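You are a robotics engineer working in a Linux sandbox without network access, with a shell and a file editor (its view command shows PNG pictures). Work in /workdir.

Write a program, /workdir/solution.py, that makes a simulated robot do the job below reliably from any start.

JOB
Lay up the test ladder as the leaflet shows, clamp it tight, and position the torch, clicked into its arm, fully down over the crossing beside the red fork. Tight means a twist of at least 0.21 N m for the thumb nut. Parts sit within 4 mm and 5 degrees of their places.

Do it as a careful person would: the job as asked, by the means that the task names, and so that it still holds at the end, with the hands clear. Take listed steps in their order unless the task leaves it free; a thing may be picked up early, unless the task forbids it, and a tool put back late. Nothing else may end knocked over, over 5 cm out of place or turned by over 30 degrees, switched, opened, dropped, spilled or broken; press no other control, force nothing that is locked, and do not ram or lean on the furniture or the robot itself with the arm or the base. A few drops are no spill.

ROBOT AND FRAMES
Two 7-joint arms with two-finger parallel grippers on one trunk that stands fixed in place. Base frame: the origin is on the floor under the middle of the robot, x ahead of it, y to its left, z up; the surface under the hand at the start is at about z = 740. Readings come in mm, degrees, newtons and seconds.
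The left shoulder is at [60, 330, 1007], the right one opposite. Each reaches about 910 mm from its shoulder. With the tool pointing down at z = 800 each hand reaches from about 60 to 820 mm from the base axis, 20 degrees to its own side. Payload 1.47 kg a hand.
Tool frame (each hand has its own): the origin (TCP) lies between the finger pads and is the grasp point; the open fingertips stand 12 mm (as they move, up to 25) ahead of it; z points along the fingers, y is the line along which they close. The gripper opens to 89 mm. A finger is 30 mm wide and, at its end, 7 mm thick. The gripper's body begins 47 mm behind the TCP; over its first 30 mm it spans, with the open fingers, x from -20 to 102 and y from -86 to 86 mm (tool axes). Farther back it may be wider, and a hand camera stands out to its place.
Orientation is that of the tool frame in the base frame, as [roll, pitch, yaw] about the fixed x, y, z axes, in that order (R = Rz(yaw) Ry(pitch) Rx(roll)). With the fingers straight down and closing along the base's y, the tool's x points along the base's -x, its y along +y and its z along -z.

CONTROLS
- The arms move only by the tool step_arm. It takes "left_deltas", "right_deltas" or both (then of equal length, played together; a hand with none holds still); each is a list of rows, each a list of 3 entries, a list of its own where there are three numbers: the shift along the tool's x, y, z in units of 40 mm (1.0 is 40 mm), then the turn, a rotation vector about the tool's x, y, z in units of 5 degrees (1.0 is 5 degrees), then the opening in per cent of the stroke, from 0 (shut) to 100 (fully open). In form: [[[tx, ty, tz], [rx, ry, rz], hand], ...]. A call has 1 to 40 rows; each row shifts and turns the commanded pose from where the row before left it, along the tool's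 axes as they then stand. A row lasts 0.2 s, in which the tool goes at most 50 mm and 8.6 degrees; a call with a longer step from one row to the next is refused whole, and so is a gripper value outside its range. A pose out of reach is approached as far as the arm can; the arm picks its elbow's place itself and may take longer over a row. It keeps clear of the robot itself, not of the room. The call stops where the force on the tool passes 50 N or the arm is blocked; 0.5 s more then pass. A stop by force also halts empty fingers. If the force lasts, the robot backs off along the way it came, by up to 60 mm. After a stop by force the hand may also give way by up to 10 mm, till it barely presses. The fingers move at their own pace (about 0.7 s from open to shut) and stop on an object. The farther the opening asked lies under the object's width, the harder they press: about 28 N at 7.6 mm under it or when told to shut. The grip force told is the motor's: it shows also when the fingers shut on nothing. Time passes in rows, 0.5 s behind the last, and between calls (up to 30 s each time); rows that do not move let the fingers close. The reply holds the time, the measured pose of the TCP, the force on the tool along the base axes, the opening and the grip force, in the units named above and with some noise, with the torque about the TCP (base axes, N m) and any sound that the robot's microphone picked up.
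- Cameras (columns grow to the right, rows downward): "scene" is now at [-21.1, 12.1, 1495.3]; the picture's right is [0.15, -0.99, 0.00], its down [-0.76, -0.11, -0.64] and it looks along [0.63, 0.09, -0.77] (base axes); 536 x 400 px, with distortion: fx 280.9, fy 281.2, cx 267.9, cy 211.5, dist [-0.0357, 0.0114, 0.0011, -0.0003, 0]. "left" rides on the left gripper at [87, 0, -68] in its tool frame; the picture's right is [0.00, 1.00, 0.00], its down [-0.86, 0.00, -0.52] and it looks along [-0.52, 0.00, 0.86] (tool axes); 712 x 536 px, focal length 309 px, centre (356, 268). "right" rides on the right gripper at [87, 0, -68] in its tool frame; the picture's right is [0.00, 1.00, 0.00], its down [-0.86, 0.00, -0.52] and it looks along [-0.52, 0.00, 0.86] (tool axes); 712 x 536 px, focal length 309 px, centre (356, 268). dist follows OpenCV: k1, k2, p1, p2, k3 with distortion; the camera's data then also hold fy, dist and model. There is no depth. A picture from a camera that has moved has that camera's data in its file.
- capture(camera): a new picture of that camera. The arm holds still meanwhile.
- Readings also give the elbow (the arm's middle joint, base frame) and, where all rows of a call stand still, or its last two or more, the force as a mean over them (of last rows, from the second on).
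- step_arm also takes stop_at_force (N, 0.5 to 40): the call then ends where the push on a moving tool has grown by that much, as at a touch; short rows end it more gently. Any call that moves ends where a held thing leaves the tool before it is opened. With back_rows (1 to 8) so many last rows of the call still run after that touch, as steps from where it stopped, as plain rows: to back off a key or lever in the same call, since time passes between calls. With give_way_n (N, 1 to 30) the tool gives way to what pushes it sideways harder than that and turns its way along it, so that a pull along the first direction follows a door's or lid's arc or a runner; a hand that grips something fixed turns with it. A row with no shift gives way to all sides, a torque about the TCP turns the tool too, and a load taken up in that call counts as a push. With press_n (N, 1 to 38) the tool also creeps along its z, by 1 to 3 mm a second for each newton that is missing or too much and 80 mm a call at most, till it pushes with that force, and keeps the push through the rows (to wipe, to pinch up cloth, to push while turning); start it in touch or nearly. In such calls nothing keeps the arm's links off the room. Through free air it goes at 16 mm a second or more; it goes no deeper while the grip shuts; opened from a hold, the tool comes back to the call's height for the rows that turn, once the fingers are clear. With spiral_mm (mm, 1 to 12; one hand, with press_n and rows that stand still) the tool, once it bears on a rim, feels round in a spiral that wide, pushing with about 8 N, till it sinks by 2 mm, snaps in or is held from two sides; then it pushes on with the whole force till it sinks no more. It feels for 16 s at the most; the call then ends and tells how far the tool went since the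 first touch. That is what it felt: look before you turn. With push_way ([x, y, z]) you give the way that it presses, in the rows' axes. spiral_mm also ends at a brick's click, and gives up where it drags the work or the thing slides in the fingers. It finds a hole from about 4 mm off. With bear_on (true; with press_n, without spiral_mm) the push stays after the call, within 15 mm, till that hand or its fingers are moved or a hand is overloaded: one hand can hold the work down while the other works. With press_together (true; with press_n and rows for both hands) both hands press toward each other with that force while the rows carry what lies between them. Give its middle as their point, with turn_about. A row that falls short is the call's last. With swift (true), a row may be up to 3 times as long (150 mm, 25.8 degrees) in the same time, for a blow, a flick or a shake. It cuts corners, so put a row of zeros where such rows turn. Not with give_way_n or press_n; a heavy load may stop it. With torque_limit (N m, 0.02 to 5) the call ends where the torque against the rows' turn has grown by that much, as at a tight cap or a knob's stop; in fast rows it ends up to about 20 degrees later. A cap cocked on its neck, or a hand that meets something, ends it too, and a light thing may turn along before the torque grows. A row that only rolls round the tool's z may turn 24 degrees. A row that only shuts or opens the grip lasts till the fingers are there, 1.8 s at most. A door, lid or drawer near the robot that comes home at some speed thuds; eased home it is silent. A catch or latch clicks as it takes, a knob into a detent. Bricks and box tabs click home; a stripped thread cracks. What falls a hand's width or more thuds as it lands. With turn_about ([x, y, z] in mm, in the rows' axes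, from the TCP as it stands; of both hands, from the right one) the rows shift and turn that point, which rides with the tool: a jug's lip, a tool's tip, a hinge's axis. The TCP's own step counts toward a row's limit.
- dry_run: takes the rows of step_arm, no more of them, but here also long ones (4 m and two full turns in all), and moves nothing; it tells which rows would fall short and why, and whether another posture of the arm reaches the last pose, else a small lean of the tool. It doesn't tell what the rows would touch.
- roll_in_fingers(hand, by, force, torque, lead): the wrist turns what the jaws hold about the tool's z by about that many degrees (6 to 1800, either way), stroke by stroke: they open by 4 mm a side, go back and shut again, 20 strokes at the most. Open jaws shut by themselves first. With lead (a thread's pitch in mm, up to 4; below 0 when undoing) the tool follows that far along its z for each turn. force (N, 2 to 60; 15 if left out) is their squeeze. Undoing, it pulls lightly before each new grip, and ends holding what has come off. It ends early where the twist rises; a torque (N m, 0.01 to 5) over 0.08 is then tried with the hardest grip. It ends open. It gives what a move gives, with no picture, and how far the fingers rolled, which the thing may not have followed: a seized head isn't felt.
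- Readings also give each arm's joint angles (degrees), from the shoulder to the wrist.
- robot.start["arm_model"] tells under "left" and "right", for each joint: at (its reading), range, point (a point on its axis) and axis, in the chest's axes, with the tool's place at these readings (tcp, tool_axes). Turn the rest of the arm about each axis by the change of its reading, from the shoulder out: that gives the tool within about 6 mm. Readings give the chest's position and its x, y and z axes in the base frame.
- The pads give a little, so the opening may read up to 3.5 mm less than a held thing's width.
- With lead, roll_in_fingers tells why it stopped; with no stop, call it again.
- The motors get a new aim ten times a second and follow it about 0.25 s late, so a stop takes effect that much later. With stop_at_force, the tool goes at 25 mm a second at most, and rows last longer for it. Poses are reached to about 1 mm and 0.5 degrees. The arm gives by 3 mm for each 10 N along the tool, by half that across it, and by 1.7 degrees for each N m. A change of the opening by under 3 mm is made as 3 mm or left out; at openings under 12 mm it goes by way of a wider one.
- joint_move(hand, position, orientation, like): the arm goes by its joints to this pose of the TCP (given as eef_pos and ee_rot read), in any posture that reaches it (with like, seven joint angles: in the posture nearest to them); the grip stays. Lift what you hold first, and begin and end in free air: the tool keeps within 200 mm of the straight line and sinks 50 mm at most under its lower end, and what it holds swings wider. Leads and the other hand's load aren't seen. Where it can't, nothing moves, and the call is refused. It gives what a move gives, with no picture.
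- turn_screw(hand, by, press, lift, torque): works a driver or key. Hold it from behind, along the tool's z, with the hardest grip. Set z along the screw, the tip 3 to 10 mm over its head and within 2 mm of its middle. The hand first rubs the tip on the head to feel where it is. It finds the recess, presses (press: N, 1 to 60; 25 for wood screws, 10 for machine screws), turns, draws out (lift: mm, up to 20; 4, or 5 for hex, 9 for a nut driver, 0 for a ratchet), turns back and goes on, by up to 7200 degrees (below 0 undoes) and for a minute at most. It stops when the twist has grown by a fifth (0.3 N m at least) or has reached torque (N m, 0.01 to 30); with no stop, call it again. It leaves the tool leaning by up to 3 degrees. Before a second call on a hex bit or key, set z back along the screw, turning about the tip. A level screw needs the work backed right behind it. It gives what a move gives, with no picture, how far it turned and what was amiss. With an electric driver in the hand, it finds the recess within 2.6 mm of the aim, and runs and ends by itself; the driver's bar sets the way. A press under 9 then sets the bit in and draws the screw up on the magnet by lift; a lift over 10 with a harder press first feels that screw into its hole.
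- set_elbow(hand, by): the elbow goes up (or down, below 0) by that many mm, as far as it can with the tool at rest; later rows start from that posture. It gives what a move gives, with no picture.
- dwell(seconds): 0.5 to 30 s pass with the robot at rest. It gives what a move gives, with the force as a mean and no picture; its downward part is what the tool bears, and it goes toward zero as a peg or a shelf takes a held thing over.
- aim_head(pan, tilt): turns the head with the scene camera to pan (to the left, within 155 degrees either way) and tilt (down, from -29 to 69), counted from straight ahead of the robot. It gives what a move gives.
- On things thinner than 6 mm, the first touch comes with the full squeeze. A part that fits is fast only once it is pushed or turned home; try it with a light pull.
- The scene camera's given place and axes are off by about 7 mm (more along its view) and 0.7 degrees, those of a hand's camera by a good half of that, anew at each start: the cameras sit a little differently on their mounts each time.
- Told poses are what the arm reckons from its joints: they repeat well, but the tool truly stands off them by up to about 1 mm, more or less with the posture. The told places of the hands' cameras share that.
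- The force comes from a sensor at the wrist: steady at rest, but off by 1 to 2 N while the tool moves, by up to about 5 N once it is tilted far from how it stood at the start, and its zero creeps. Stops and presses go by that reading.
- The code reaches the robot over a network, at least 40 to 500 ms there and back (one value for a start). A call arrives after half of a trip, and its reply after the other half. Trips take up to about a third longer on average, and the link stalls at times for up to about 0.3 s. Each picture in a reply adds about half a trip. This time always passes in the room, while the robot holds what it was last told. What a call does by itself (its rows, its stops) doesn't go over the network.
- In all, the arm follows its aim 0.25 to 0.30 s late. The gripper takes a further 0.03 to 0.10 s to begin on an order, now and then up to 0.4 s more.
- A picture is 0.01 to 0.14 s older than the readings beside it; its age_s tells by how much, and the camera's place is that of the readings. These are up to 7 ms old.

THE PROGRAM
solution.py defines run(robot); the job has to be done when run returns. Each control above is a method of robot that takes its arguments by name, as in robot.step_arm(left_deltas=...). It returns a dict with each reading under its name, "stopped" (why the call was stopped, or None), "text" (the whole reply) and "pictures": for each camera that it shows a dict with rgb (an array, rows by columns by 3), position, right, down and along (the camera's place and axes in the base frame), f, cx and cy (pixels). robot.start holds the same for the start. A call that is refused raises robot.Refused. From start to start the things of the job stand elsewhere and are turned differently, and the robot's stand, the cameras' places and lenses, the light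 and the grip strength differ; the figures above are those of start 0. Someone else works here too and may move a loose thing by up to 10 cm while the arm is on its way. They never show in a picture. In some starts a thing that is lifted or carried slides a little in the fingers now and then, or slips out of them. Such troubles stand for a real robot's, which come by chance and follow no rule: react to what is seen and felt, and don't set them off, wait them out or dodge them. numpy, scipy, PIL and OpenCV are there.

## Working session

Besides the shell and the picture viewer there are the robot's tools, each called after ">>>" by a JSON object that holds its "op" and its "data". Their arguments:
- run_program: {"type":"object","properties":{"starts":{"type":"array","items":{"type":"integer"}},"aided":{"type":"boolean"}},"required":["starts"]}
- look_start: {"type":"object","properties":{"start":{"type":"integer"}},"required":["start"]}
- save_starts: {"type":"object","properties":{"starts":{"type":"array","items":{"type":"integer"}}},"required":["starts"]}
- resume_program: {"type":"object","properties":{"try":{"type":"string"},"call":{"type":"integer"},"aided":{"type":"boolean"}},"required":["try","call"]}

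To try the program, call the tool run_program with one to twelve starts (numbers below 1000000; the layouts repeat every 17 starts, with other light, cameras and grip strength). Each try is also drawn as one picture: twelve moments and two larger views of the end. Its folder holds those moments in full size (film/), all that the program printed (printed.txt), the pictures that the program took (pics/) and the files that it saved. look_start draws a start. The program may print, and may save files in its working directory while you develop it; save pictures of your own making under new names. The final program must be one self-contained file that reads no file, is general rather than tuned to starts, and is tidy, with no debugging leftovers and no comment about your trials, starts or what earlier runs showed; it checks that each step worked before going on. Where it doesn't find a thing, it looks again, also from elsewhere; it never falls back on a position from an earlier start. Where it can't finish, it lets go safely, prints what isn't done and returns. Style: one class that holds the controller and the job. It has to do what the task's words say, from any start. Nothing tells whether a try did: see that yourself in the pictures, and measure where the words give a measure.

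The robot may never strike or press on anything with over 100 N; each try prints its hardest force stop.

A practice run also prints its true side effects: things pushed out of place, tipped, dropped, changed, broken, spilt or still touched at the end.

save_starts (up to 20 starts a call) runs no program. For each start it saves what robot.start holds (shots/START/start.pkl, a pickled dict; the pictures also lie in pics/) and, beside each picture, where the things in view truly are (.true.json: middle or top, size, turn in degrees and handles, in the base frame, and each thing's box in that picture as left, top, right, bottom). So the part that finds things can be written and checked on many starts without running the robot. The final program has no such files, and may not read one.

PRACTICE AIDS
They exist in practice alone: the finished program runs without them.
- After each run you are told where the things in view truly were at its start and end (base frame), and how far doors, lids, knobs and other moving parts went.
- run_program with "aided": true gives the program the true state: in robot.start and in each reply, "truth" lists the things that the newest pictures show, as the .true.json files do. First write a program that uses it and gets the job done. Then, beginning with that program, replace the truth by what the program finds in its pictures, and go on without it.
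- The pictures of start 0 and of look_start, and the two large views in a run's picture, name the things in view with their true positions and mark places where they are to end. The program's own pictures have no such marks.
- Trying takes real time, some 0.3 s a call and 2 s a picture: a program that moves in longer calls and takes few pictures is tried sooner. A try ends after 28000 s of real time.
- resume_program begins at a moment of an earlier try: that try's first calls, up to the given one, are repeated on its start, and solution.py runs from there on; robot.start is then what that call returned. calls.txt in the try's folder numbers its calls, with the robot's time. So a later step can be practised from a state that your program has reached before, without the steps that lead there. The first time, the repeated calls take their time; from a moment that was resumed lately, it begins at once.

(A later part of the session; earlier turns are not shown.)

View /tmp/w.png

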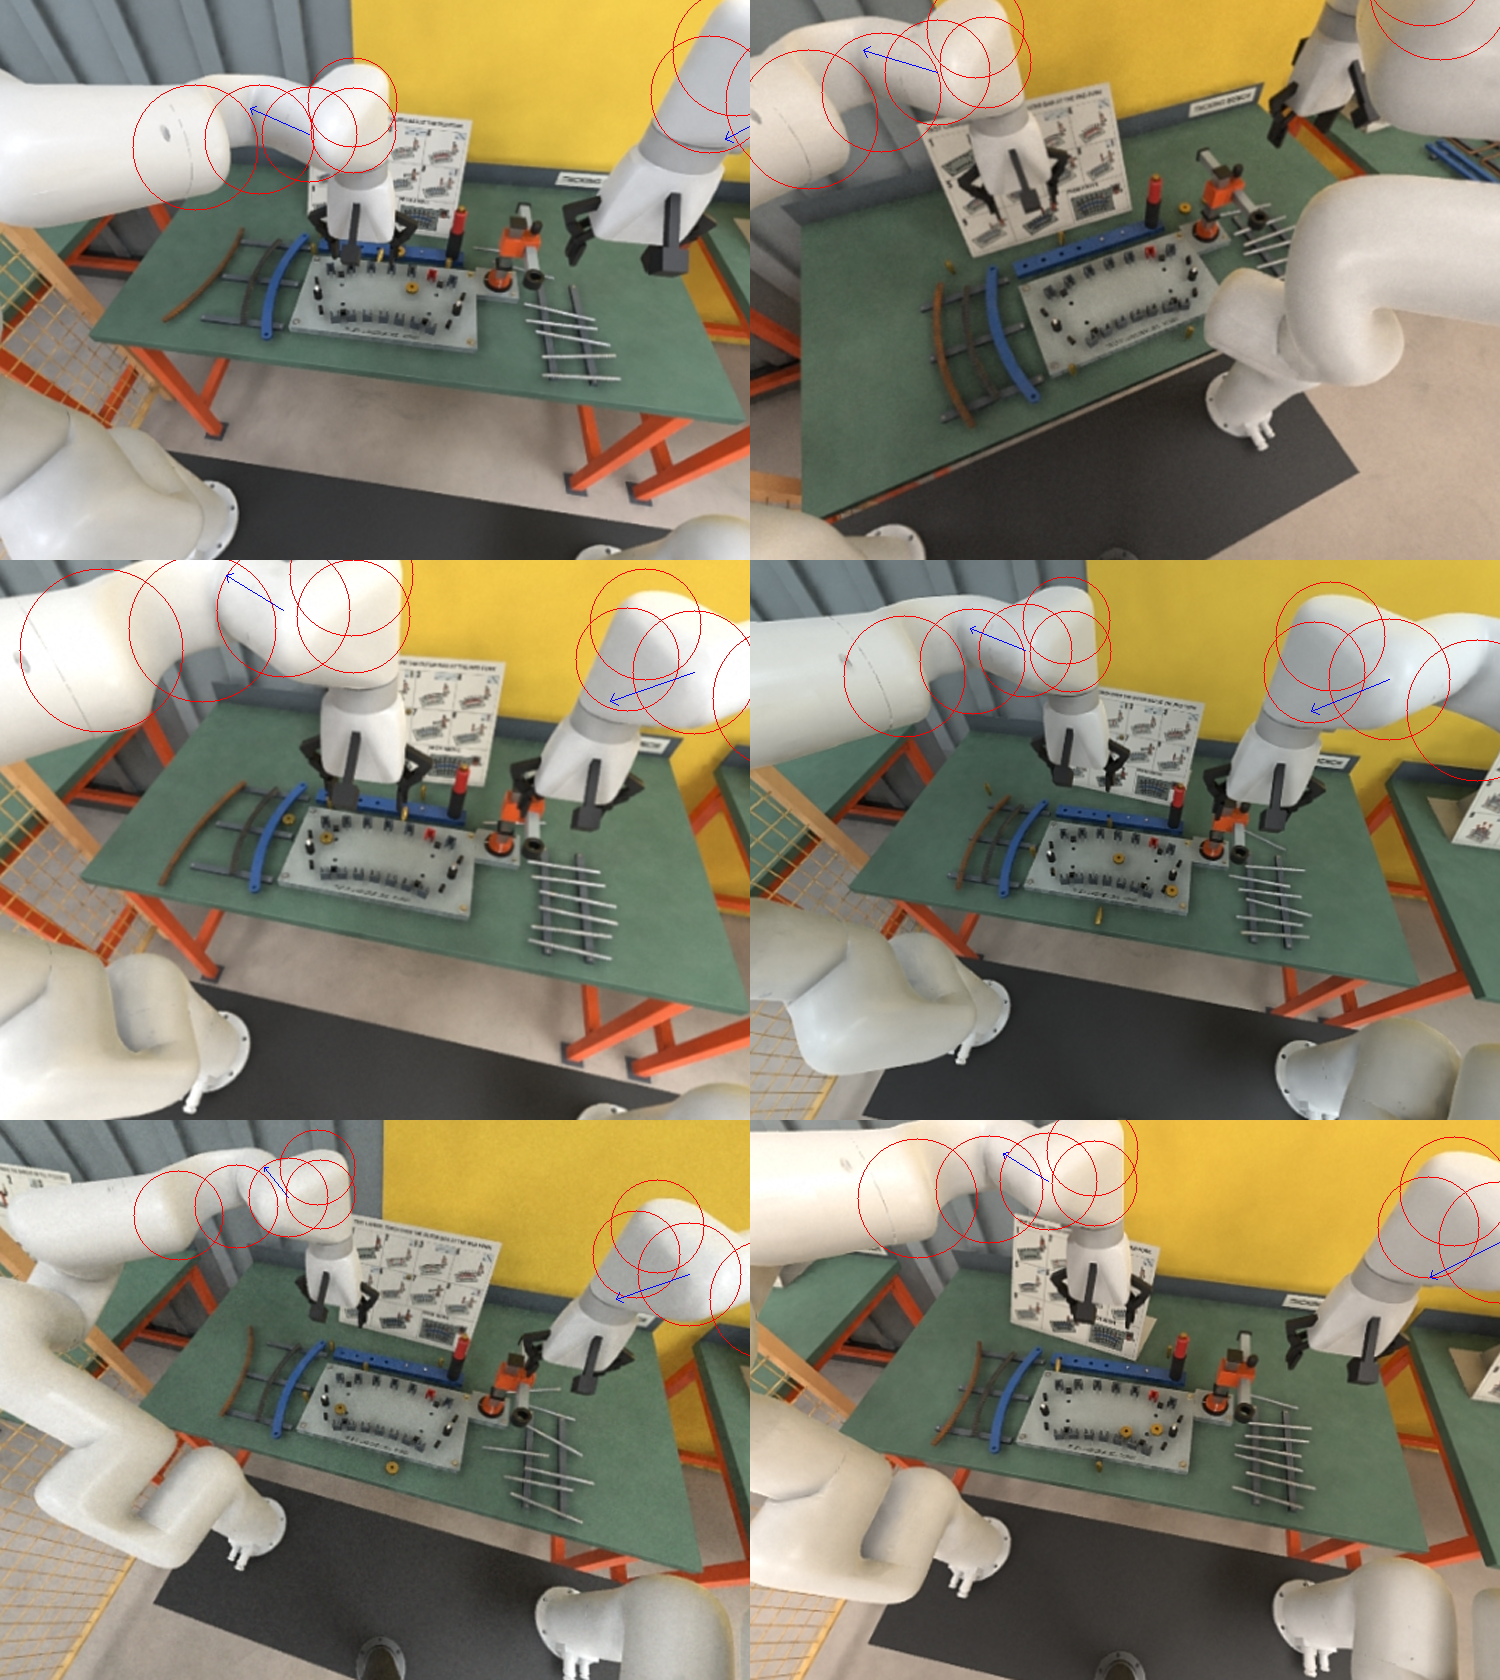

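```bash
cd /workdir && wc -l src/*.py && cat src/c_move.py
```

```text
   291 src/a1_head.py
    59 src/a2_kinds.py
   154 src/a3_grips.py
   142 src/b1_view.py
   195 src/b2_colour.py
   344 src/c_move.py
   145 src/d_look.py
    20 src/e_survey.py
   118 src/f_find.py
    59 src/f_track.py
   261 src/g_plan.py
   303 src/h_handle.py
   103 src/i_job.py
  2194 total


# ---------------------------------------------------------------- the robot at work

def explore(start, end, passable):
    """Stops from start to end, found by growing a tree of passable legs from each; None if the trees never meet."""
    chance, ends, trees = np.random.default_rng(0), np.array([start, end]), ([[start]], [[end]])
    turns = [*ends[:, :3, :3], *((swing(pose[:3, 2], -Z) @ pose)[:3, :3] for pose in ends)]

    def nearest(tree, pose):
        tips = np.array([way[-1] for way in tree])
        return tree[np.argmin(np.linalg.norm((tips - pose) * (50, 50, 50, 1), axis=(1, 2)))]

    for attempt in range(900):
        tree, target = trees[attempt % 2], np.eye(4)
        target[:3, 3] = chance.uniform(ends[:, :3, 3].min(0) - (220, 150, 0),
                                       ends[:, :3, 3].max(0) + (80, 150, 90 + attempt / 2))
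        target[:3, :3] = turns[chance.integers(4)]
        way = nearest(tree, target)
        stop, reach = way[-1].copy(), chance.choice((25, 50, 100))
        stop[:3, 3] += reach * unit(target[:3, 3] - stop[:3, 3] if chance.random() < 0.7 else chance.normal(size=3) + Z)
        stop = stop @ turn(turn_vector(np.linalg.inv(stop) @ target), chance.choice((0, 0, 0.25, 1)))
        if passable(way[-1], stop):
            tree.append(way + [stop])
            other = nearest(trees[1 - attempt % 2], stop)
            if passable(stop, other[-1]):
                stops, kept = (tree[-1] + other[::-1])[::-1 if attempt % 2 else 1], [0]
                while kept[-1] < len(stops) - 1:
                    farther = range(len(stops) - 1, kept[-1] + 1, -1)
                    kept.append(next((k for k in farther if passable(stops[kept[-1]], stops[k])), kept[-1] + 1))
                return [stops[k] for k in kept[1:]]
    return None


class LadderJob:
    """The controller of both arms and the job that they do."""

    def __init__(self, robot):
        self.robot, self.readings = robot, robot.start
        chest = np.array(robot.start["chest position"])
        self.shoulders = {hand: chest + robot.start["arm_model"][hand]["point"][0] for hand in HANDS}
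        self.aims = {hand: self.told_pose(hand) for hand in HANDS}
        self.gaps = {hand: STROKE for hand in HANDS}
        self.jig = {hand: np.eye(4) for hand in HANDS}
        self.mounts = {hand: np.eye(4) for hand in HANDS}
        self.balances = {hand: np.zeros(3) for hand in HANDS}
        self.hands, self.parked, self.parts = list(HANDS), set(), []
        self.fixtures, self.stand = fixture_solids(), stand_solids(0, 0)
        self.setting, self.sunk, self.clicked = np.zeros(2), 0.0, False
        self.clues, self.evidence, self.tight, self.inspected = [], [], [], None
        self.begun = self.doubted = False
        self.leaflet = leaflet_solids(shift(195, 75, BENCH), 330)
        self.skins, self.failures, self.load, self.patience = {}, [], None, MOST_SETBACKS

    # ------------------------------------------------------------ moving

    def call(self, control, **arguments):
        self.readings = getattr(self.robot, control)(**arguments)
        self.clicked |= "snap" in str(self.readings.get("heard"))
        return self.readings["stopped"]

    def told_pose(self, hand):
        """The tool's pose in the base frame."""
        pose = shift(*self.readings[hand + "_eef_pos"])
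        pose[:3, :3] = Rotation.from_euler("xyz", self.readings[hand + "_ee_rot"], degrees=True).as_matrix()
        return pose

    def pose(self, hand):
        return np.linalg.inv(self.jig[hand]) @ self.told_pose(hand)

    def aim(self, hand):
        return np.linalg.inv(self.jig[hand]) @ self.aims[hand]

    def down(self, hand):
        """The way down, in the tool's axes."""
        return (-Z @ self.aim(hand)[:3, :3]).tolist()

    def gap(self, hand):
        return self.readings[hand + "_finger_gap"]

    def shoulder(self, hand):
        return apply(np.linalg.inv(self.jig[hand]), self.shoulders[hand])

    def wrist_angle(self, hand):
        """The last joint's angle, counted about the way back along the tool."""
        model = self.robot.start["arm_model"][hand]
        return -self.readings[hand + "_joint angles"][6] * np.sign(np.dot(model["axis"][6], model["tool_axes"][2]))

    def posture(self, hand, poses):
        """How an arm with its elbow up would stand at these poses, and how near it is to its limits."""
        shoulder = self.shoulder(hand)
        across, along = poses[..., :3, 0], poses[..., :3, 2]
        forearm = behind = poses[..., :3, 3] - 247 * along - shoulder
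        for _ in range(4):
            out = unit(forearm - dot(forearm, along)[..., None] * along)
            wrist = behind - 76 * out
            span = np.linalg.norm(wrist, axis=-1, keepdims=True)
            line = wrist / span
            up = unit(Z - line * line[..., 2:])
            bend = np.arccos(np.clip((span ** 2 + 351.2 ** 2 - 297.7 ** 2) / (702.4 * span), -1, 1)) + np.radians(12.75)
            forearm = np.cos(bend) * line - np.sin(bend) * up
        span, elbow = span[..., 0], wrist - 351.2 * forearm
        back, free = -dot(elbow[..., :2], unit(wrist[..., :2])), FENCE - shoulder[1]
        roll = np.degrees(np.arctan2(dot(np.cross(across, out), along), dot(out, across)))
        twist, pitch = angle_between(np.cross(forearm, along), np.cross(up, line)), angle_between(forearm, along)
        strain = np.max([ramp(span, 600, 646), ramp(span, 290, 220), ramp(abs(roll), 120, 166),
                         ramp(twist, 60, 110), ramp(pitch, 30, 12), ramp(pitch, 130, 160),
                         ramp(back, free - 160, free - 90)], 0)
        return Record(strain=strain, roll=roll, wrist=wrist + shoulder, forearm=forearm)

    def leg(self, hand, start, end, roll, step=38.0):
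        """Poses from start to end, and the angle at which they leave the last joint, which is now at `roll`.

        To keep that joint within its range they may turn the long way round, unless they are a short, straight move.
        """
        lean = swing(start[:3, 2], end[:3, 2])
        spin = turn_vector(np.linalg.inv(lean @ start) @ end)[2]
        wanted = float(self.posture(hand, end).roll)
        excess = 360 * np.sign(wanted - roll + spin) * (abs(wanted - roll + spin) > 200)
        if abs(spin) < 5 and np.linalg.norm((end - start)[:3, 3]) < HOVER + 15:
            wanted -= excess
        else:
            spin -= excess
        lean, shoulder = turn_vector(lean), self.shoulder(hand)[:2]
        track = np.linspace(start[:3, 3], end[:3, 3], 40)
        if np.linalg.norm(end[:2, 3] - start[:2, 3]) > 150:
            radii = np.linspace(*(np.linalg.norm(pose[:2, 3] - shoulder) for pose in (start, end)), 40)
            track[:, :2] = shoulder + unit(track[:, :2] - shoulder) * radii[:, None]
        marks = np.concatenate([[0], np.cumsum(np.linalg.norm(np.diff(track, axis=0), axis=1) + 1e-9)])
        count = int(np.ceil(max(marks[-1] / step, np.hypot(np.linalg.norm(lean), spin) / 6.6, 1)))
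        shares = np.arange(1, count + 1)[:, None] / count
        shares = (shares + shares ** 2 * (3 - 2 * shares)) / 2
        poses = np.tile(np.eye(4), (count, 1, 1))
        poses[:, :3, :3] = (Rotation.from_rotvec(shares * lean, degrees=True).as_matrix() @ start[:3, :3]
                            @ Rotation.from_rotvec(shares * spin * Z, degrees=True).as_matrix())
        poses[:, :3, 3] = np.column_stack([np.interp(shares[:, 0] * marks[-1], marks, line) for line in track.T])
        return poses, wanted

    def path(self, hand, start, stops, step=38.0):
        roll, poses = float(self.posture(hand, start).roll), []
        if np.allclose(start, self.aim(hand), atol=0.01):
            roll += 360 * round((self.wrist_angle(hand) - roll) / 360)
        for stop in stops:
            leg, roll = self.leg(hand, start, stop, roll, step)
            poses, start = poses + list(leg), stop
        return np.array(poses)

    def rows(self, hand, poses):
        steps = np.linalg.inv([self.aim(hand), *poses[:-1]]) @ poses
        opening = float(np.clip(100 * self.gaps[hand] / STROKE, 0, 100))
        return [[(step[:3, 3] / 40).tolist(), (spin / 5).tolist(), opening]
                for step, spin in zip(steps, turn_vector(steps))]

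    def play(self, hand, poses, **options):
        """Run the tool through these poses; tells why it stopped, if it did."""
        self.parked.discard(hand)
        rows, stopped = self.rows(hand, poses), None
        while rows and not stopped:
            stopped, rows = self.call("step_arm", **{hand + "_deltas": rows[:40]}, **options), rows[40:]
        self.aims[hand] = self.told_pose(hand) if stopped else self.jig[hand] @ poses[-1]
        return stopped

    def settle(self, hand):
        """In free air, take the tool's pose for its aim if the two have come apart; tells by how much they had."""
        miss = np.linalg.inv(self.aims[hand]) @ self.told_pose(hand)
        miss = max(np.linalg.norm(miss[:3, 3]), 1.6 * np.linalg.norm(turn_vector(miss)))
        if miss > 1.6:
            self.aims[hand] = self.told_pose(hand)
        return miss

    def move(self, hand, *stops, step=38.0):
        """Go through free air."""
        stopped = self.play(hand, np.array([*self.path(hand, self.aim(hand), stops, step), stops[-1]]))
        if stopped:
            raise RuntimeError(f"the {hand} hand was stopped: {stopped}")
        if self.settle(hand) > 8:
            self.back_out(hand)
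            raise RuntimeError(f"the {hand} hand fell short of its goal")

    def back_out(self, hand):
        """Take a hand that has come to a limit of its arm a little way up, by the easiest way that it can go."""
        start, points, world = self.aim(hand), self.hand_points(self.gap(hand)), self.world()
        goals = np.array([shift(x, y, 35) @ start for x, y in product(both_ways(20, 45), repeat=2)])
        for goal in goals[np.argsort(self.posture(hand, goals).strain)]:
            if self.clear(hand, self.path(hand, start, [goal], 5.0), points, world, 0) and self.in_reach(hand, [goal]):
                self.feel(hand, goal)
                if self.settle(hand) < 8:
                    return

    def raise_elbow(self, hand):
        """Undo the twist that the shoulder gathers from move to move."""
        if abs(self.readings[hand + "_joint angles"][2]) > 30:
            self.call("set_elbow", hand=hand, by=150)
            self.aims[hand] = self.told_pose(hand)

    def feel(self, hand, goal, force=4.5):
        """Go slowly toward the goal till something is touched; tells how far short of it the tool stands."""
        short = np.inf
        for step in (4.0, 2.0, 2.0):
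            stopped = self.play(hand, self.path(hand, self.aim(hand), [goal], step), stop_at_force=force)
            if stopped and "as much as was asked" not in stopped:
                raise RuntimeError(f"the {hand} hand was stopped: {stopped}")
            before, short = short, float(np.linalg.norm(self.pose(hand)[:3, 3] - goal[:3, 3]))
            if not stopped or short < 2.5 or short > before - 3:
                break
        return short

    def spiral(self, hand):
        """Push straight down and feel round for a hole or a stud."""
        self.play(hand, np.array([self.aim(hand)] * 4), press_n=9, push_way=self.down(hand), spiral_mm=5)
        self.aims[hand] = self.told_pose(hand)

    def steer(self, hand, goal):
        """Bring a tool that drags something over the goal, aiming past it by what friction holds it back."""
        for _ in range(5):
            miss = (goal - self.pose(hand))[:2, 3]
            if 0.7 < np.linalg.norm(miss) < 12:
                self.play(hand, np.array([shift(*0.8 * miss, 0) @ self.aim(hand)] * 2))

    def set_gap(self, hand, gap):
        self.gaps[hand] = gap
        self.play(hand, np.array([self.aim(hand)] * 2))

    # ------------------------------------------------------------ keeping clear

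    def loose_solids(self, *left_out):
        return [solid for part in self.parts if not any(part is other for other in left_out)
                for solid in placed(part.pose, part.kind.solids)]

    def world(self, *left_out, sinking=False):
        """All known solids but those of the parts left out. A torch that is missing may stand in its holder or ring.

        For a hand that is `sinking` with the carriage, the mast is so much the taller.
        """
        solids = self.fixtures + self.stand + self.leaflet + self.loose_solids(*left_out)
        solids += placed(shift(0, 0, CARRIAGE_TRAVEL - self.sunk), self.stand[:3]) if sinking else []
        if self.missing(TORCH) and not (self.load and self.load.kind is TORCH):
            solids += placed(IN_HOLDER, TORCH.solids)
            solids += placed(ring_pose(*self.setting, self.sunk), TORCH.solids) if self.begun else []
        return bundle(solids)

    def hand_points(self, gap):
        gap = round(gap)
        if gap not in self.skins:
            self.skins[gap] = np.concatenate(
                [skin(finger_solids(gap), 4), skin(linkage_solids(gap), 8), skin(HAND_BODY, 14)])
        return self.skins[gap]

    def hand_corners(self, gap):
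        return np.concatenate([solid.corners for solid in finger_solids(gap) + linkage_solids(gap) + HAND_BODY])

    def rooms(self, hand, poses, points, world, enough=15.0):
        """Pose by pose, the clearance of these points of the tool and of the wrist."""
        arm = self.posture(hand, poses)
        for pose, wrist, forearm in zip(poses, arm.wrist, arm.forearm):
            balls = np.array([apply(pose, -220 * Z), apply(pose, -255 * Z),
                              wrist, wrist - 70 * forearm, wrist - 140 * forearm])
            yield min(clearance(apply(pose, points), world, enough), clearance(balls, world, 55 + enough) - 55)

    def clear(self, hand, poses, points, world, needed):
        rooms = self.rooms(hand, poses, points, world, max(np.max(needed) + 1, 3))
        return all(room >= need for room, need in zip(rooms, np.broadcast_to(needed, len(poses))))

    def route(self, hand, start, end, gap, world, load=None):
        """The stops of a clear way between two poses, roomy if can be; or None."""
        return first_of(self.passage(hand, start, end, gap, world, load, growth)
                        for growth in (0.12 if load else 0.07, 0.05))

    def passage(self, hand, start, end, gap, world, load, growth):
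        """A low way whose clearance grows at this rate with the distance from its ends. A load stays over the bench."""
        ends, points, margin, front = np.array([start, end]), self.hand_points(gap), 12.0, -np.inf
        if load:
            points = np.concatenate([points, apply(load.held, load.kind.points)])
            margin, front = 14 + 0.07 * load.kind.half, min(*ends[:, 0, 3], -140) - 3
        at_ends = np.array(list(self.rooms(hand, ends, points, world, margin)))
        allowed = max(0.999, self.posture(hand, start).strain + 0.01)

        def passable(*stops):
            poses = self.path(hand, stops[0], stops[1:], 18.0)
            distances = np.linalg.norm(poses[:, None, :3, 3] - ends[:, :3, 3], axis=2)
            needed = np.minimum((at_ends - 1.5 + growth * distances).min(1), margin)
            return (poses[:, 0, 3].min() > front and self.posture(hand, poses).strain.max() <= allowed
                    and self.clear(hand, poses, points, world, needed))

        if not load and passable(start, end):
            return [end]
        detours = product((30, 60, 100, 140, 190), (0, 60, 130), (0, 70), (0, 70))
        for rise, pull, *backs in sorted(detours, key=lambda detour: np.dot(detour, (1, 0.4, 1.5, 1.5))):
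            first, last = (pose @ shift(0, 0, -back) for pose, back in zip(ends, backs))
            high = [first.copy(), last.copy()]
            for stop in high:
                stop[:2, 3] += pull * unit((self.shoulder(hand) - stop[:3, 3])[:2])
                stop[0, 3], stop[2, 3] = max(stop[0, 3], front + 3), max(first[2, 3], last[2, 3]) + rise
            stops = [first] * bool(backs[0]) + high + [last] * bool(backs[1]) + [end]
            if passable(start, *stops):
                return stops
        return explore(start, end, passable)

    def in_reach(self, hand, stops):
        poses = self.path(hand, self.aim(hand), stops)
        poses = poses[np.unique(np.linspace(0, len(poses) - 1, 40).round().astype(int))]
        return "every row is in reach" in self.robot.dry_run(**{hand + "_deltas": self.rows(hand, poses)})

    def way_to(self, hand, goal):
        """A clear way for the hand and what it holds that the arm can follow, or None."""
        stops = self.route(hand, self.aim(hand), goal, max(self.gap(hand), self.gaps[hand]), self.world(), self.load)
        return stops if stops and self.in_reach(hand, stops) else None

    def travel(self, hand, goal, onward):
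        """Go to the goal, from where the tool is to go on to the pose `onward`."""
        self.park(other_hand(hand))
        stops = self.way_to(hand, goal)
        if stops is None:
            self.failures.append((hand, onward))
            raise RuntimeError(f"the {hand} hand has no clear way")
        self.move(hand, *stops)
        self.raise_elbow(hand)

    def park(self, hand):
        """Take an idle hand up and aside, out of the other's way."""
        if hand in self.parked:
            return
        side, shoulder = (1 if hand == "left" else -1), self.shoulder(hand)
        heading = side * max(12.0, np.degrees(np.arctan2(620 - side * shoulder[1], -shoulder[0])))
        goal = shift(*shoulder[:2], 1060) @ turn(Z, heading) @ shift(410, 0, 0) @ turn(Z, 100 * side) @ turn(Y, 180)
        self.gaps[hand] = STROKE if self.gaps[hand] == 0 else self.gaps[hand]
        stops = self.route(hand, self.aim(hand), goal, self.gaps[hand], self.world())
        self.move(hand, *(stops or [shift(0, 0, 80) @ self.aim(hand), goal]))
        self.raise_elbow(hand)
        if self.twisted(hand):
            self.untwist(hand)
        self.parked.add(hand)

    def twisted(self, hand):
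        """Whether the shoulder has gone over into its other posture, which leaves it little range."""
        return abs(self.readings[hand + "_joint angles"][2]) > 90

    def untwist(self, hand):
        """From the parking place, go higher still and turn the shoulder back into its usual posture."""
        self.move(hand, raised(60, self.aim(hand)))
        with suppress(self.robot.Refused):
            self.call("joint_move", hand=hand, like=[0, 0, 0, *self.readings[hand + "_joint angles"][3:]],
                      position=self.readings[hand + "_eef_pos"], orientation=self.readings[hand + "_ee_rot"])
        self.aims[hand] = self.told_pose(hand)
```

```bash
cd /workdir && cat src/g_plan.py
```

```text
    # ------------------------------------------------------------ planning

    def taboo(self, hand, tools):
        """What these tool poses cost for being near ones that have failed, and above all for being turned alike."""
        near = alike = 0
        for tool in (tool for failed_hand, tool in self.failures if failed_hand == hand):
            close = np.linalg.norm(tools[..., :3, 3] - tool[:3, 3], axis=-1) < 15
            parallel = np.einsum("...ij,ij", tools[..., :3, :3], tool[:3, :3]) > 2.9
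            near, alike = near + close, alike + (close & parallel)
        return np.where(alike > 2, np.inf, 26.0 * alike + 4.0 * near)

    def lift(self, kind, pose):
        """How far a part at this pose has to go straight up before it is free."""
        points = apply(pose, kind.points)
        seated = kind is NUT or over_ladder(points) or clearance(points, bundle(self.fixtures + self.stand)) < -4
        return kind.lift if seated else 8.0

    def stances(self, hand, kind, grips, pose, drops=(0,)):
        """For each grip, the tool's poses on a part at this pose, and what they cost before clearances are counted."""
        lift = self.lift(kind, pose)
        poses = np.concatenate([raised(drop, squared(kind, pose)) @ kind.symmetries for drop in drops])
        tools = poses[None] @ grips[:, None]
        tilts = angle_between(tools[..., :3, 2], -Z)
        lowest = (tools[..., 2, :3] @ self.hand_corners(kind.gaps[-1]).T).min(-1) + tools[..., 2, 3]
        usable = (tilts < 68) & (lowest > BENCH - 0.6)
        at_part = tools[usable]
        arm = self.posture(hand, np.array([at_part, raised(lift, at_part), at_part @ shift(0, 0, -HOVER)]))
        strain = arm.strain.max(0)
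        costs = np.full(tilts.shape, np.inf)
        costs[usable] = np.where(strain < 0.96, 30 * strain + 0.02 * abs(arm.roll[0] - self.wrist_angle(hand)), np.inf)
        costs += 0.2 * tilts + 0.6 * np.maximum(0, tilts - 45) + 1.5 * np.repeat(drops, len(kind.symmetries))
        return Record(hand=hand, kind=kind, tools=tools, costs=costs + self.taboo(hand, tools), lift=lift)

    def roomiest(self, stances, grip, world, placing):
        """The cheapest tool pose for this grip once clearances are counted, with the opening to use there; or None."""
        hand, kind, costs, best = stances.hand, stances.kind, stances.costs[grip], None
        snug = placing or (kind in BENT and stances.lift == kind.lift)
        gaps = (kind.width + 10, kind.width + 4.2) if snug and kind is not TORCH else kind.gaps
        for k in np.argsort(costs)[:28]:
            if costs[k] >= (best.cost - 1 if best else np.inf):
                break
            tool = stances.tools[grip, k]
            lifted = np.array([raised(height, tool) for height in np.linspace(1.5, stances.lift, 3)])
            backed = raised(1.5, tool @ np.array([shift(0, 0, -back) for back in (0, 12, 28, HOVER)]))
            if not self.clear(hand, lifted, self.hand_points(kind.width), world, 0.7):
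                continue
            for gap, extra, needed in zip(gaps, (0, 5), (1.0, -1.6 if snug else 1.0)):
                if self.clear(hand, backed, self.hand_points(gap), world, needed):
                    ease = clearance(apply(raised(5, tool), self.hand_points(gap)), world, 5)
                    cost = costs[k] + extra + 3 * (5 - ease)
                    if not best or cost < best.cost:
                        best = Record(cost=cost, tool=tool, gap=gap, lift=stances.lift)
                    if ease > 3.5:
                        break
        return best

    def plan(self, part, goal, final, hands=None, own=None):
        """The best hand and grip to bring a part to the goal in one go, or None. It may have grips of its `own`."""
        kind, world, options, best = part.kind, self.world(part), [], None
        grips, grip_costs = (own or kind).grips, (own or kind).grip_costs
        around_goal = self.world(part, sinking=True) if final and kind is TORCH else world
        for hand in hands or self.hands:
            picks = self.stances(hand, kind, grips, part.pose)
            puts = self.stances(hand, kind, grips, goal, kind.drops if final or kind in BENT else (0,))
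            extra = grip_costs + 8 * (hand in self.parked)
            bounds = extra + picks.costs.min(1) + puts.costs.min(1)
            options += [(bound, extra[k], k, picks, puts) for k, bound in enumerate(bounds) if bound < np.inf]
        for bound, extra, k, picks, puts in sorted(options, key=lambda option: option[0]):
            if best and bound > best.cost - 8:
                break
            pick = self.roomiest(picks, k, world, False)
            put = pick and self.roomiest(puts, k, around_goal, True)
            if put and (not best or extra + pick.cost + put.cost < best.cost):
                best = Record(cost=extra + pick.cost + put.cost, part=part, goal=goal, final=final, hand=picks.hand,
                              held=np.linalg.inv(grips[k]), pick=pick, put=put, own=own)
        return best

    def grip_cost(self, part, count=None):
        """The cost of the handiest grip on a part, if so many are tried; infinite if none has room."""
        kind, world = part.kind, self.world(part)
        stances = [self.stances(hand, kind, kind.grips, part.pose) for hand in self.hands]
        options = [(cost, k, picks) for picks in stances for k, cost in enumerate(kind.grip_costs + picks.costs.min(1))]
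        options = sorted(options, key=lambda option: option[0])[:count]
        return next((cost for cost, k, picks in options if self.roomiest(picks, k, world, False)), np.inf)

    def can_take(self, part):
        return self.grip_cost(part) < np.inf

    def waiting_places(self, part):
        """Free places on bench or slats for a part, with costs: open to above, in easy reach, away from the edge."""
        kind = part.kind
        world = bundle(self.fixtures[1:] + self.stand + stand_solids(*HOME_SETTING) + self.leaflet
                       + self.loose_solids(part))
        grid = np.array([*product(range(-172, 300, 16), range(-620, 621, 20), [BENCH]),
                         *product([-4], range(250, 405, 8), [SLATS])])
        tall = world.high[:, 2] > 830
        outside = np.maximum(np.maximum(world.low[tall] - grid[:, None], grid[:, None] - world.high[tall]), 0)[..., :2]
        costs = 0.4 * np.maximum(0, 130 - np.linalg.norm(outside, axis=2).min(1))
        costs += 0.3 * np.maximum(0, -140 - grid[:, 0])
        costs += 0.02 * np.linalg.norm(grid - part.pose[:3, 3], axis=1)
        hands = self.nearest_hands(part.pose[:3, 3])
        for hand in hands[:1 if kind in BENT and np.linalg.norm(self.shoulder(hands[0])[:2]) < 680 else 2]:
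            reach = np.linalg.norm((grid - self.shoulder(hand))[:, :2], axis=1)
            costs += 0.1 * np.maximum(0, reach - 620) + 0.3 * np.maximum(0, 340 - reach)
        places = [(-40, IN_HOLDER)] * (kind is TORCH)
        for rest in kind.rests:
            shape, found, steady = apply(rest, kind.points[::5]), [], kind is NUT and rest[2, 2] > 0.9
            quarter_turns = round(kind.rests[0][2, 2] - rest[2, 2])
            extra = 0.05 * angle_between(rest[:3, 2], part.pose[:3, 2]) + (0, 60, 400)[quarter_turns]
            for k in np.argsort(costs):
                racked = grid[k, 2] == SLATS and kind in BENT and abs(rest[0, 2]) > 0.99
                points = shape + grid[k] + 18 * Z * racked
                if points[:, 0].min() > BENCH_X[0] + (20 if steady else 40) and np.abs(points[:, 1]).max() < 640 \
                        and all(np.linalg.norm(grid[k] - place) > 90 for place in found) \
                        and not over_ladder(points) and clearance(points, world, 18) > 17:
                    found.append(grid[k])
                    places.append((costs[k] + extra, shift(*grid[k]) @ rest))
                    if len(found) == (6 if rest[2, 2] > 0.9 else 2):
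                        break
        places = [(cost, place) for cost, place in places if misplacement(kind, part.pose, place) > 15]
        return sorted(places, key=lambda option: option[0])

    def plan_aside(self, part, goals=(), own=None):
        """A way to set a part down so that it can go on to one of the goals, if any are given; or None.

        A nut that is merely turned nearer to upright counts as well, and so does one left on its head in the open.
        """
        if not (own or self.can_take(part)):
            return None
        origin, plans = part.pose, []
        for cost, place in self.waiting_places(part):
            if len(plans) == 2 or (plans and cost > plans[0].cost - 30):
                break
            plan = self.plan(part, place, False, own=own)
            if plan:
                part.pose = place
                onward = first_of(self.plan(part, goal, True) for goal in goals)
                part.pose, righted = origin, part.kind is NUT and not -0.9 < place[2, 2] < origin[2, 2] + 0.25
                plan.cost += cost + (onward.cost if onward else 40)
                plans += [plan] * bool(onward or righted or not goals)
        return min(plans, key=lambda plan: plan.cost, default=None)

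    def free_seats(self, kind):
        """Where parts of this kind still have to be put, the places farthest to the robot's side first."""
        middle = np.mean([self.shoulder(hand)[1] for hand in self.hands])
        seats = [raised(THREAD_LENGTH * (kind is NUT), seat) for other, seats in LAYERS if other is kind
                 for seat in seats if not any(part.seat is seat for part in self.parts)]
        return sorted(seats, key=lambda seat: -abs(seat[1, 3] - middle))

    def plan_seating(self, parts, seats):
        """A way to bring one of these parts straight to one of the seats, or None."""
        for seat in seats:
            plans = []
            for part in sorted(parts, key=lambda part: np.linalg.norm(part.pose[:3, 3] - seat[:3, 3])):
                others = self.loose_solids(part, *(other for other in self.parts if other.seat is not None))
                if not others or clearance(apply(seat, part.kind.points), bundle(others)) > 2:
                    plans += filter(None, [self.plan(part, seat, True)])
                if plans and plans[-1].cost < 45:
                    break
            if plans:
                return min(plans, key=lambda plan: plan.cost)
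        return None

    def astray(self, kind):
        """The parts that lie in the ladder's way while those of this kind are laid, the topmost first."""
        due = [other.name for other, _ in LAYERS]
        due = due[:due.index(kind.name) + 1 + (kind is LONG_BAR)]
        return sorted((part for part in self.parts if (part.seat is None or part.kind.name not in due)
                       and over_ladder(apply(part.pose, part.kind.points))), key=lambda part: -part.pose[2, 3])

    def next_plan(self, kind, astray, loose):
        """The next move of a part that is astray, or else of a loose one of this kind, toward its seat; or None.

        The dark bar is hard to measure on the plate, so from there it goes back to the bench if it can.
        """
        seats = self.free_seats(kind)
        for parts, goals in ((astray, []), (loose, seats[:2])):
            ready = [part for part in parts if part.kind is kind and self.can_take(part)]
            plan = kind is SHORT_BAR and parts is astray and first_of(map(self.plan_aside, parts))
            plan = plan or self.plan_seating(ready, seats)
            plan = plan or first_of(self.plan_aside(part, goals) for part in parts)
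            if plan:
                return plan
        return None

    def improvise(self, part, hands):
        """Makeshift grips, or None: off the middle of a bent part, or by the fingers' very corners on a pin or nut."""
        kind, world, lift = part.kind, self.world(part), self.lift(part.kind, part.pose)
        if kind in BENT:
            places, sound = np.array([26, -26, 40, -40]), kind.grip_costs < SOUND
            return Record(grips=np.concatenate([along(kind, place) @ kind.grips[sound] for place in places]),
                          grip_costs=np.add.outer(abs(places), kind.grip_costs[sound]).ravel())
        base, points = squared(kind, part.pose), self.hand_points(kind.gaps[-1])
        low, high = np.unique(max(kind.solids, key=lambda solid: solid.corners[:, 0].max()).corners[:, 2])

        def grip(place, spin, lean, across, behind):
            return shift(0, 0, place) @ turn(Z, spin) @ turn(Y, lean) @ shift(across, 0, behind - fingertip(kind.width))

        def shortfall(values):
            tool, (place, _, _, across, behind) = base @ grip(*values), values
            if angle_between(tool[:3, 2], -Z) > 66:
                return 99.0
            poses = np.array([raised(lift, tool), *(tool @ shift(0, 0, -back) for back in (0, 20, HOVER))])
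            strain, hand = min((self.posture(hand, poses).strain.max() + min(1, self.taboo(hand, tool) / 70), hand)
                               for hand in hands)
            hold = min(15 - abs(across), behind, place - low + 1, high - place + 1)
            return 30 * max(0, strain - 0.9) - min(hold - 0.7, *self.rooms(hand, poses, points, world, 5))

        bounds, chance = np.array([(low, high), (0, 360), (0, 360), (-13, 13), (1.5, 8)]), np.random.default_rng(0)
        trials = chance.uniform(*bounds.T, (9000, 5))
        trials[:, 3:] = np.column_stack([chance.choice((-12, 0, 12), len(trials)), np.full(len(trials), 3)])
        trials = np.array(sorted(trials, key=shortfall)[:45]) + chance.normal(size=(45, 5)) * (0, 0, 0, 0.4, 0.4)
        best = min((differential_evolution(shortfall, bounds, init=group, maxiter=40, tol=0, polish=False, seed=0)
                    for group in (trials[:15], trials[15::2], trials[16::2])), key=lambda result: result.fun)
        return Record(grips=grip(*best.x)[None], grip_costs=np.zeros(1)) if best.fun < -1.05 else None

    def plan_pluck(self, part):
        """A way to get a part that no usual grip can take out into the open, or None."""
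        own = not self.can_take(part) and self.improvise(part, self.hands)
        return self.plan_aside(part, own=own) if own else None

    def nudges(self, part, anywhere):
        """Shifts along which a part can slide, to where it is easier to grip or else `anywhere`; the best first."""
        origin, world, present, found = part.pose, self.world(part), self.grip_cost(part, 16), []
        points = apply(raised(3, origin), part.kind.points)
        room = min(clearance(points, world), 0.5) - 1
        outward = unit(origin[:3, 3] - self.shoulder(self.nearest_hands(origin[:3, 3])[0]))
        for distance, heading in product((25, 45, 70, 95, 125), range(0, 360, 30)):
            way = turn(Z, heading)[:3, 0]
            x, y, _ = origin[:3, 3] + distance * way
            if x > BENCH_X[0] + 45 and abs(y) < 600 and ground_height(x, y) > points[:, 2].min() - 18 \
                    and all(cost > 0.1 * distance for cost, _ in found) \
                    and all(clearance(points + gone * way, world) > room for gone in range(5, distance + 1, 5)):
                part.pose = shift(*distance * way) @ origin
                cost = abs(way @ origin[:3, 2]) + 0.3 * way @ outward if anywhere else self.grip_cost(part, 16)
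                part.pose = origin
                found += [(cost + 0.1 * distance, distance * way)] * bool(cost < present - 10)
        return [way for _, way in sorted(found, key=lambda option: option[0])]

    def plan_nudge(self, part, gripping, anywhere=False):
        """A way to slide a part, held anywhere along it or else pressed on its top with the shut fingers; or None."""
        kind, world, options = part.kind, self.world(part), []
        if gripping and kind not in BENT:
            return None
        gap, tools = (kind.gaps[-1], towing_poses(part)) if gripping else (0, pressing_poses(part))
        fingers = self.hand_points(gap)
        for hand in self.hands:
            strain = self.posture(hand, tools).strain
            costs = (30 * strain + 0.5 * angle_between(tools[:, :3, 2], -Z) + self.taboo(hand, tools)
                     + 0.05 * np.linalg.norm(tools[:, :3, 3] - part.pose[:3, 3], axis=1))
            for k in np.flatnonzero((strain < 0.9) & (costs < 70)):
                backed = raised(1.5, tools[k]) @ [shift(0, 0, -back) for back in (0, 20, HOVER)]
                room = min(self.rooms(hand, backed, fingers, world, 5))
                options += [(costs[k] - 3 * room, hand, tools[k])] * bool(room > 1.5)
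        for way in self.nudges(part, anywhere) if options else ():
            for _, hand, tool in sorted(options, key=lambda option: option[0]):
                poses = raised(1.5, self.path(hand, tool, [shift(*way) @ tool], 5.0))
                if self.posture(hand, poses).strain.max() < 0.96 and self.clear(hand, poses, fingers, world, 1.5):
                    return Record(part=part, hand=hand, tool=tool, gap=gap, way=way)
        return None
```

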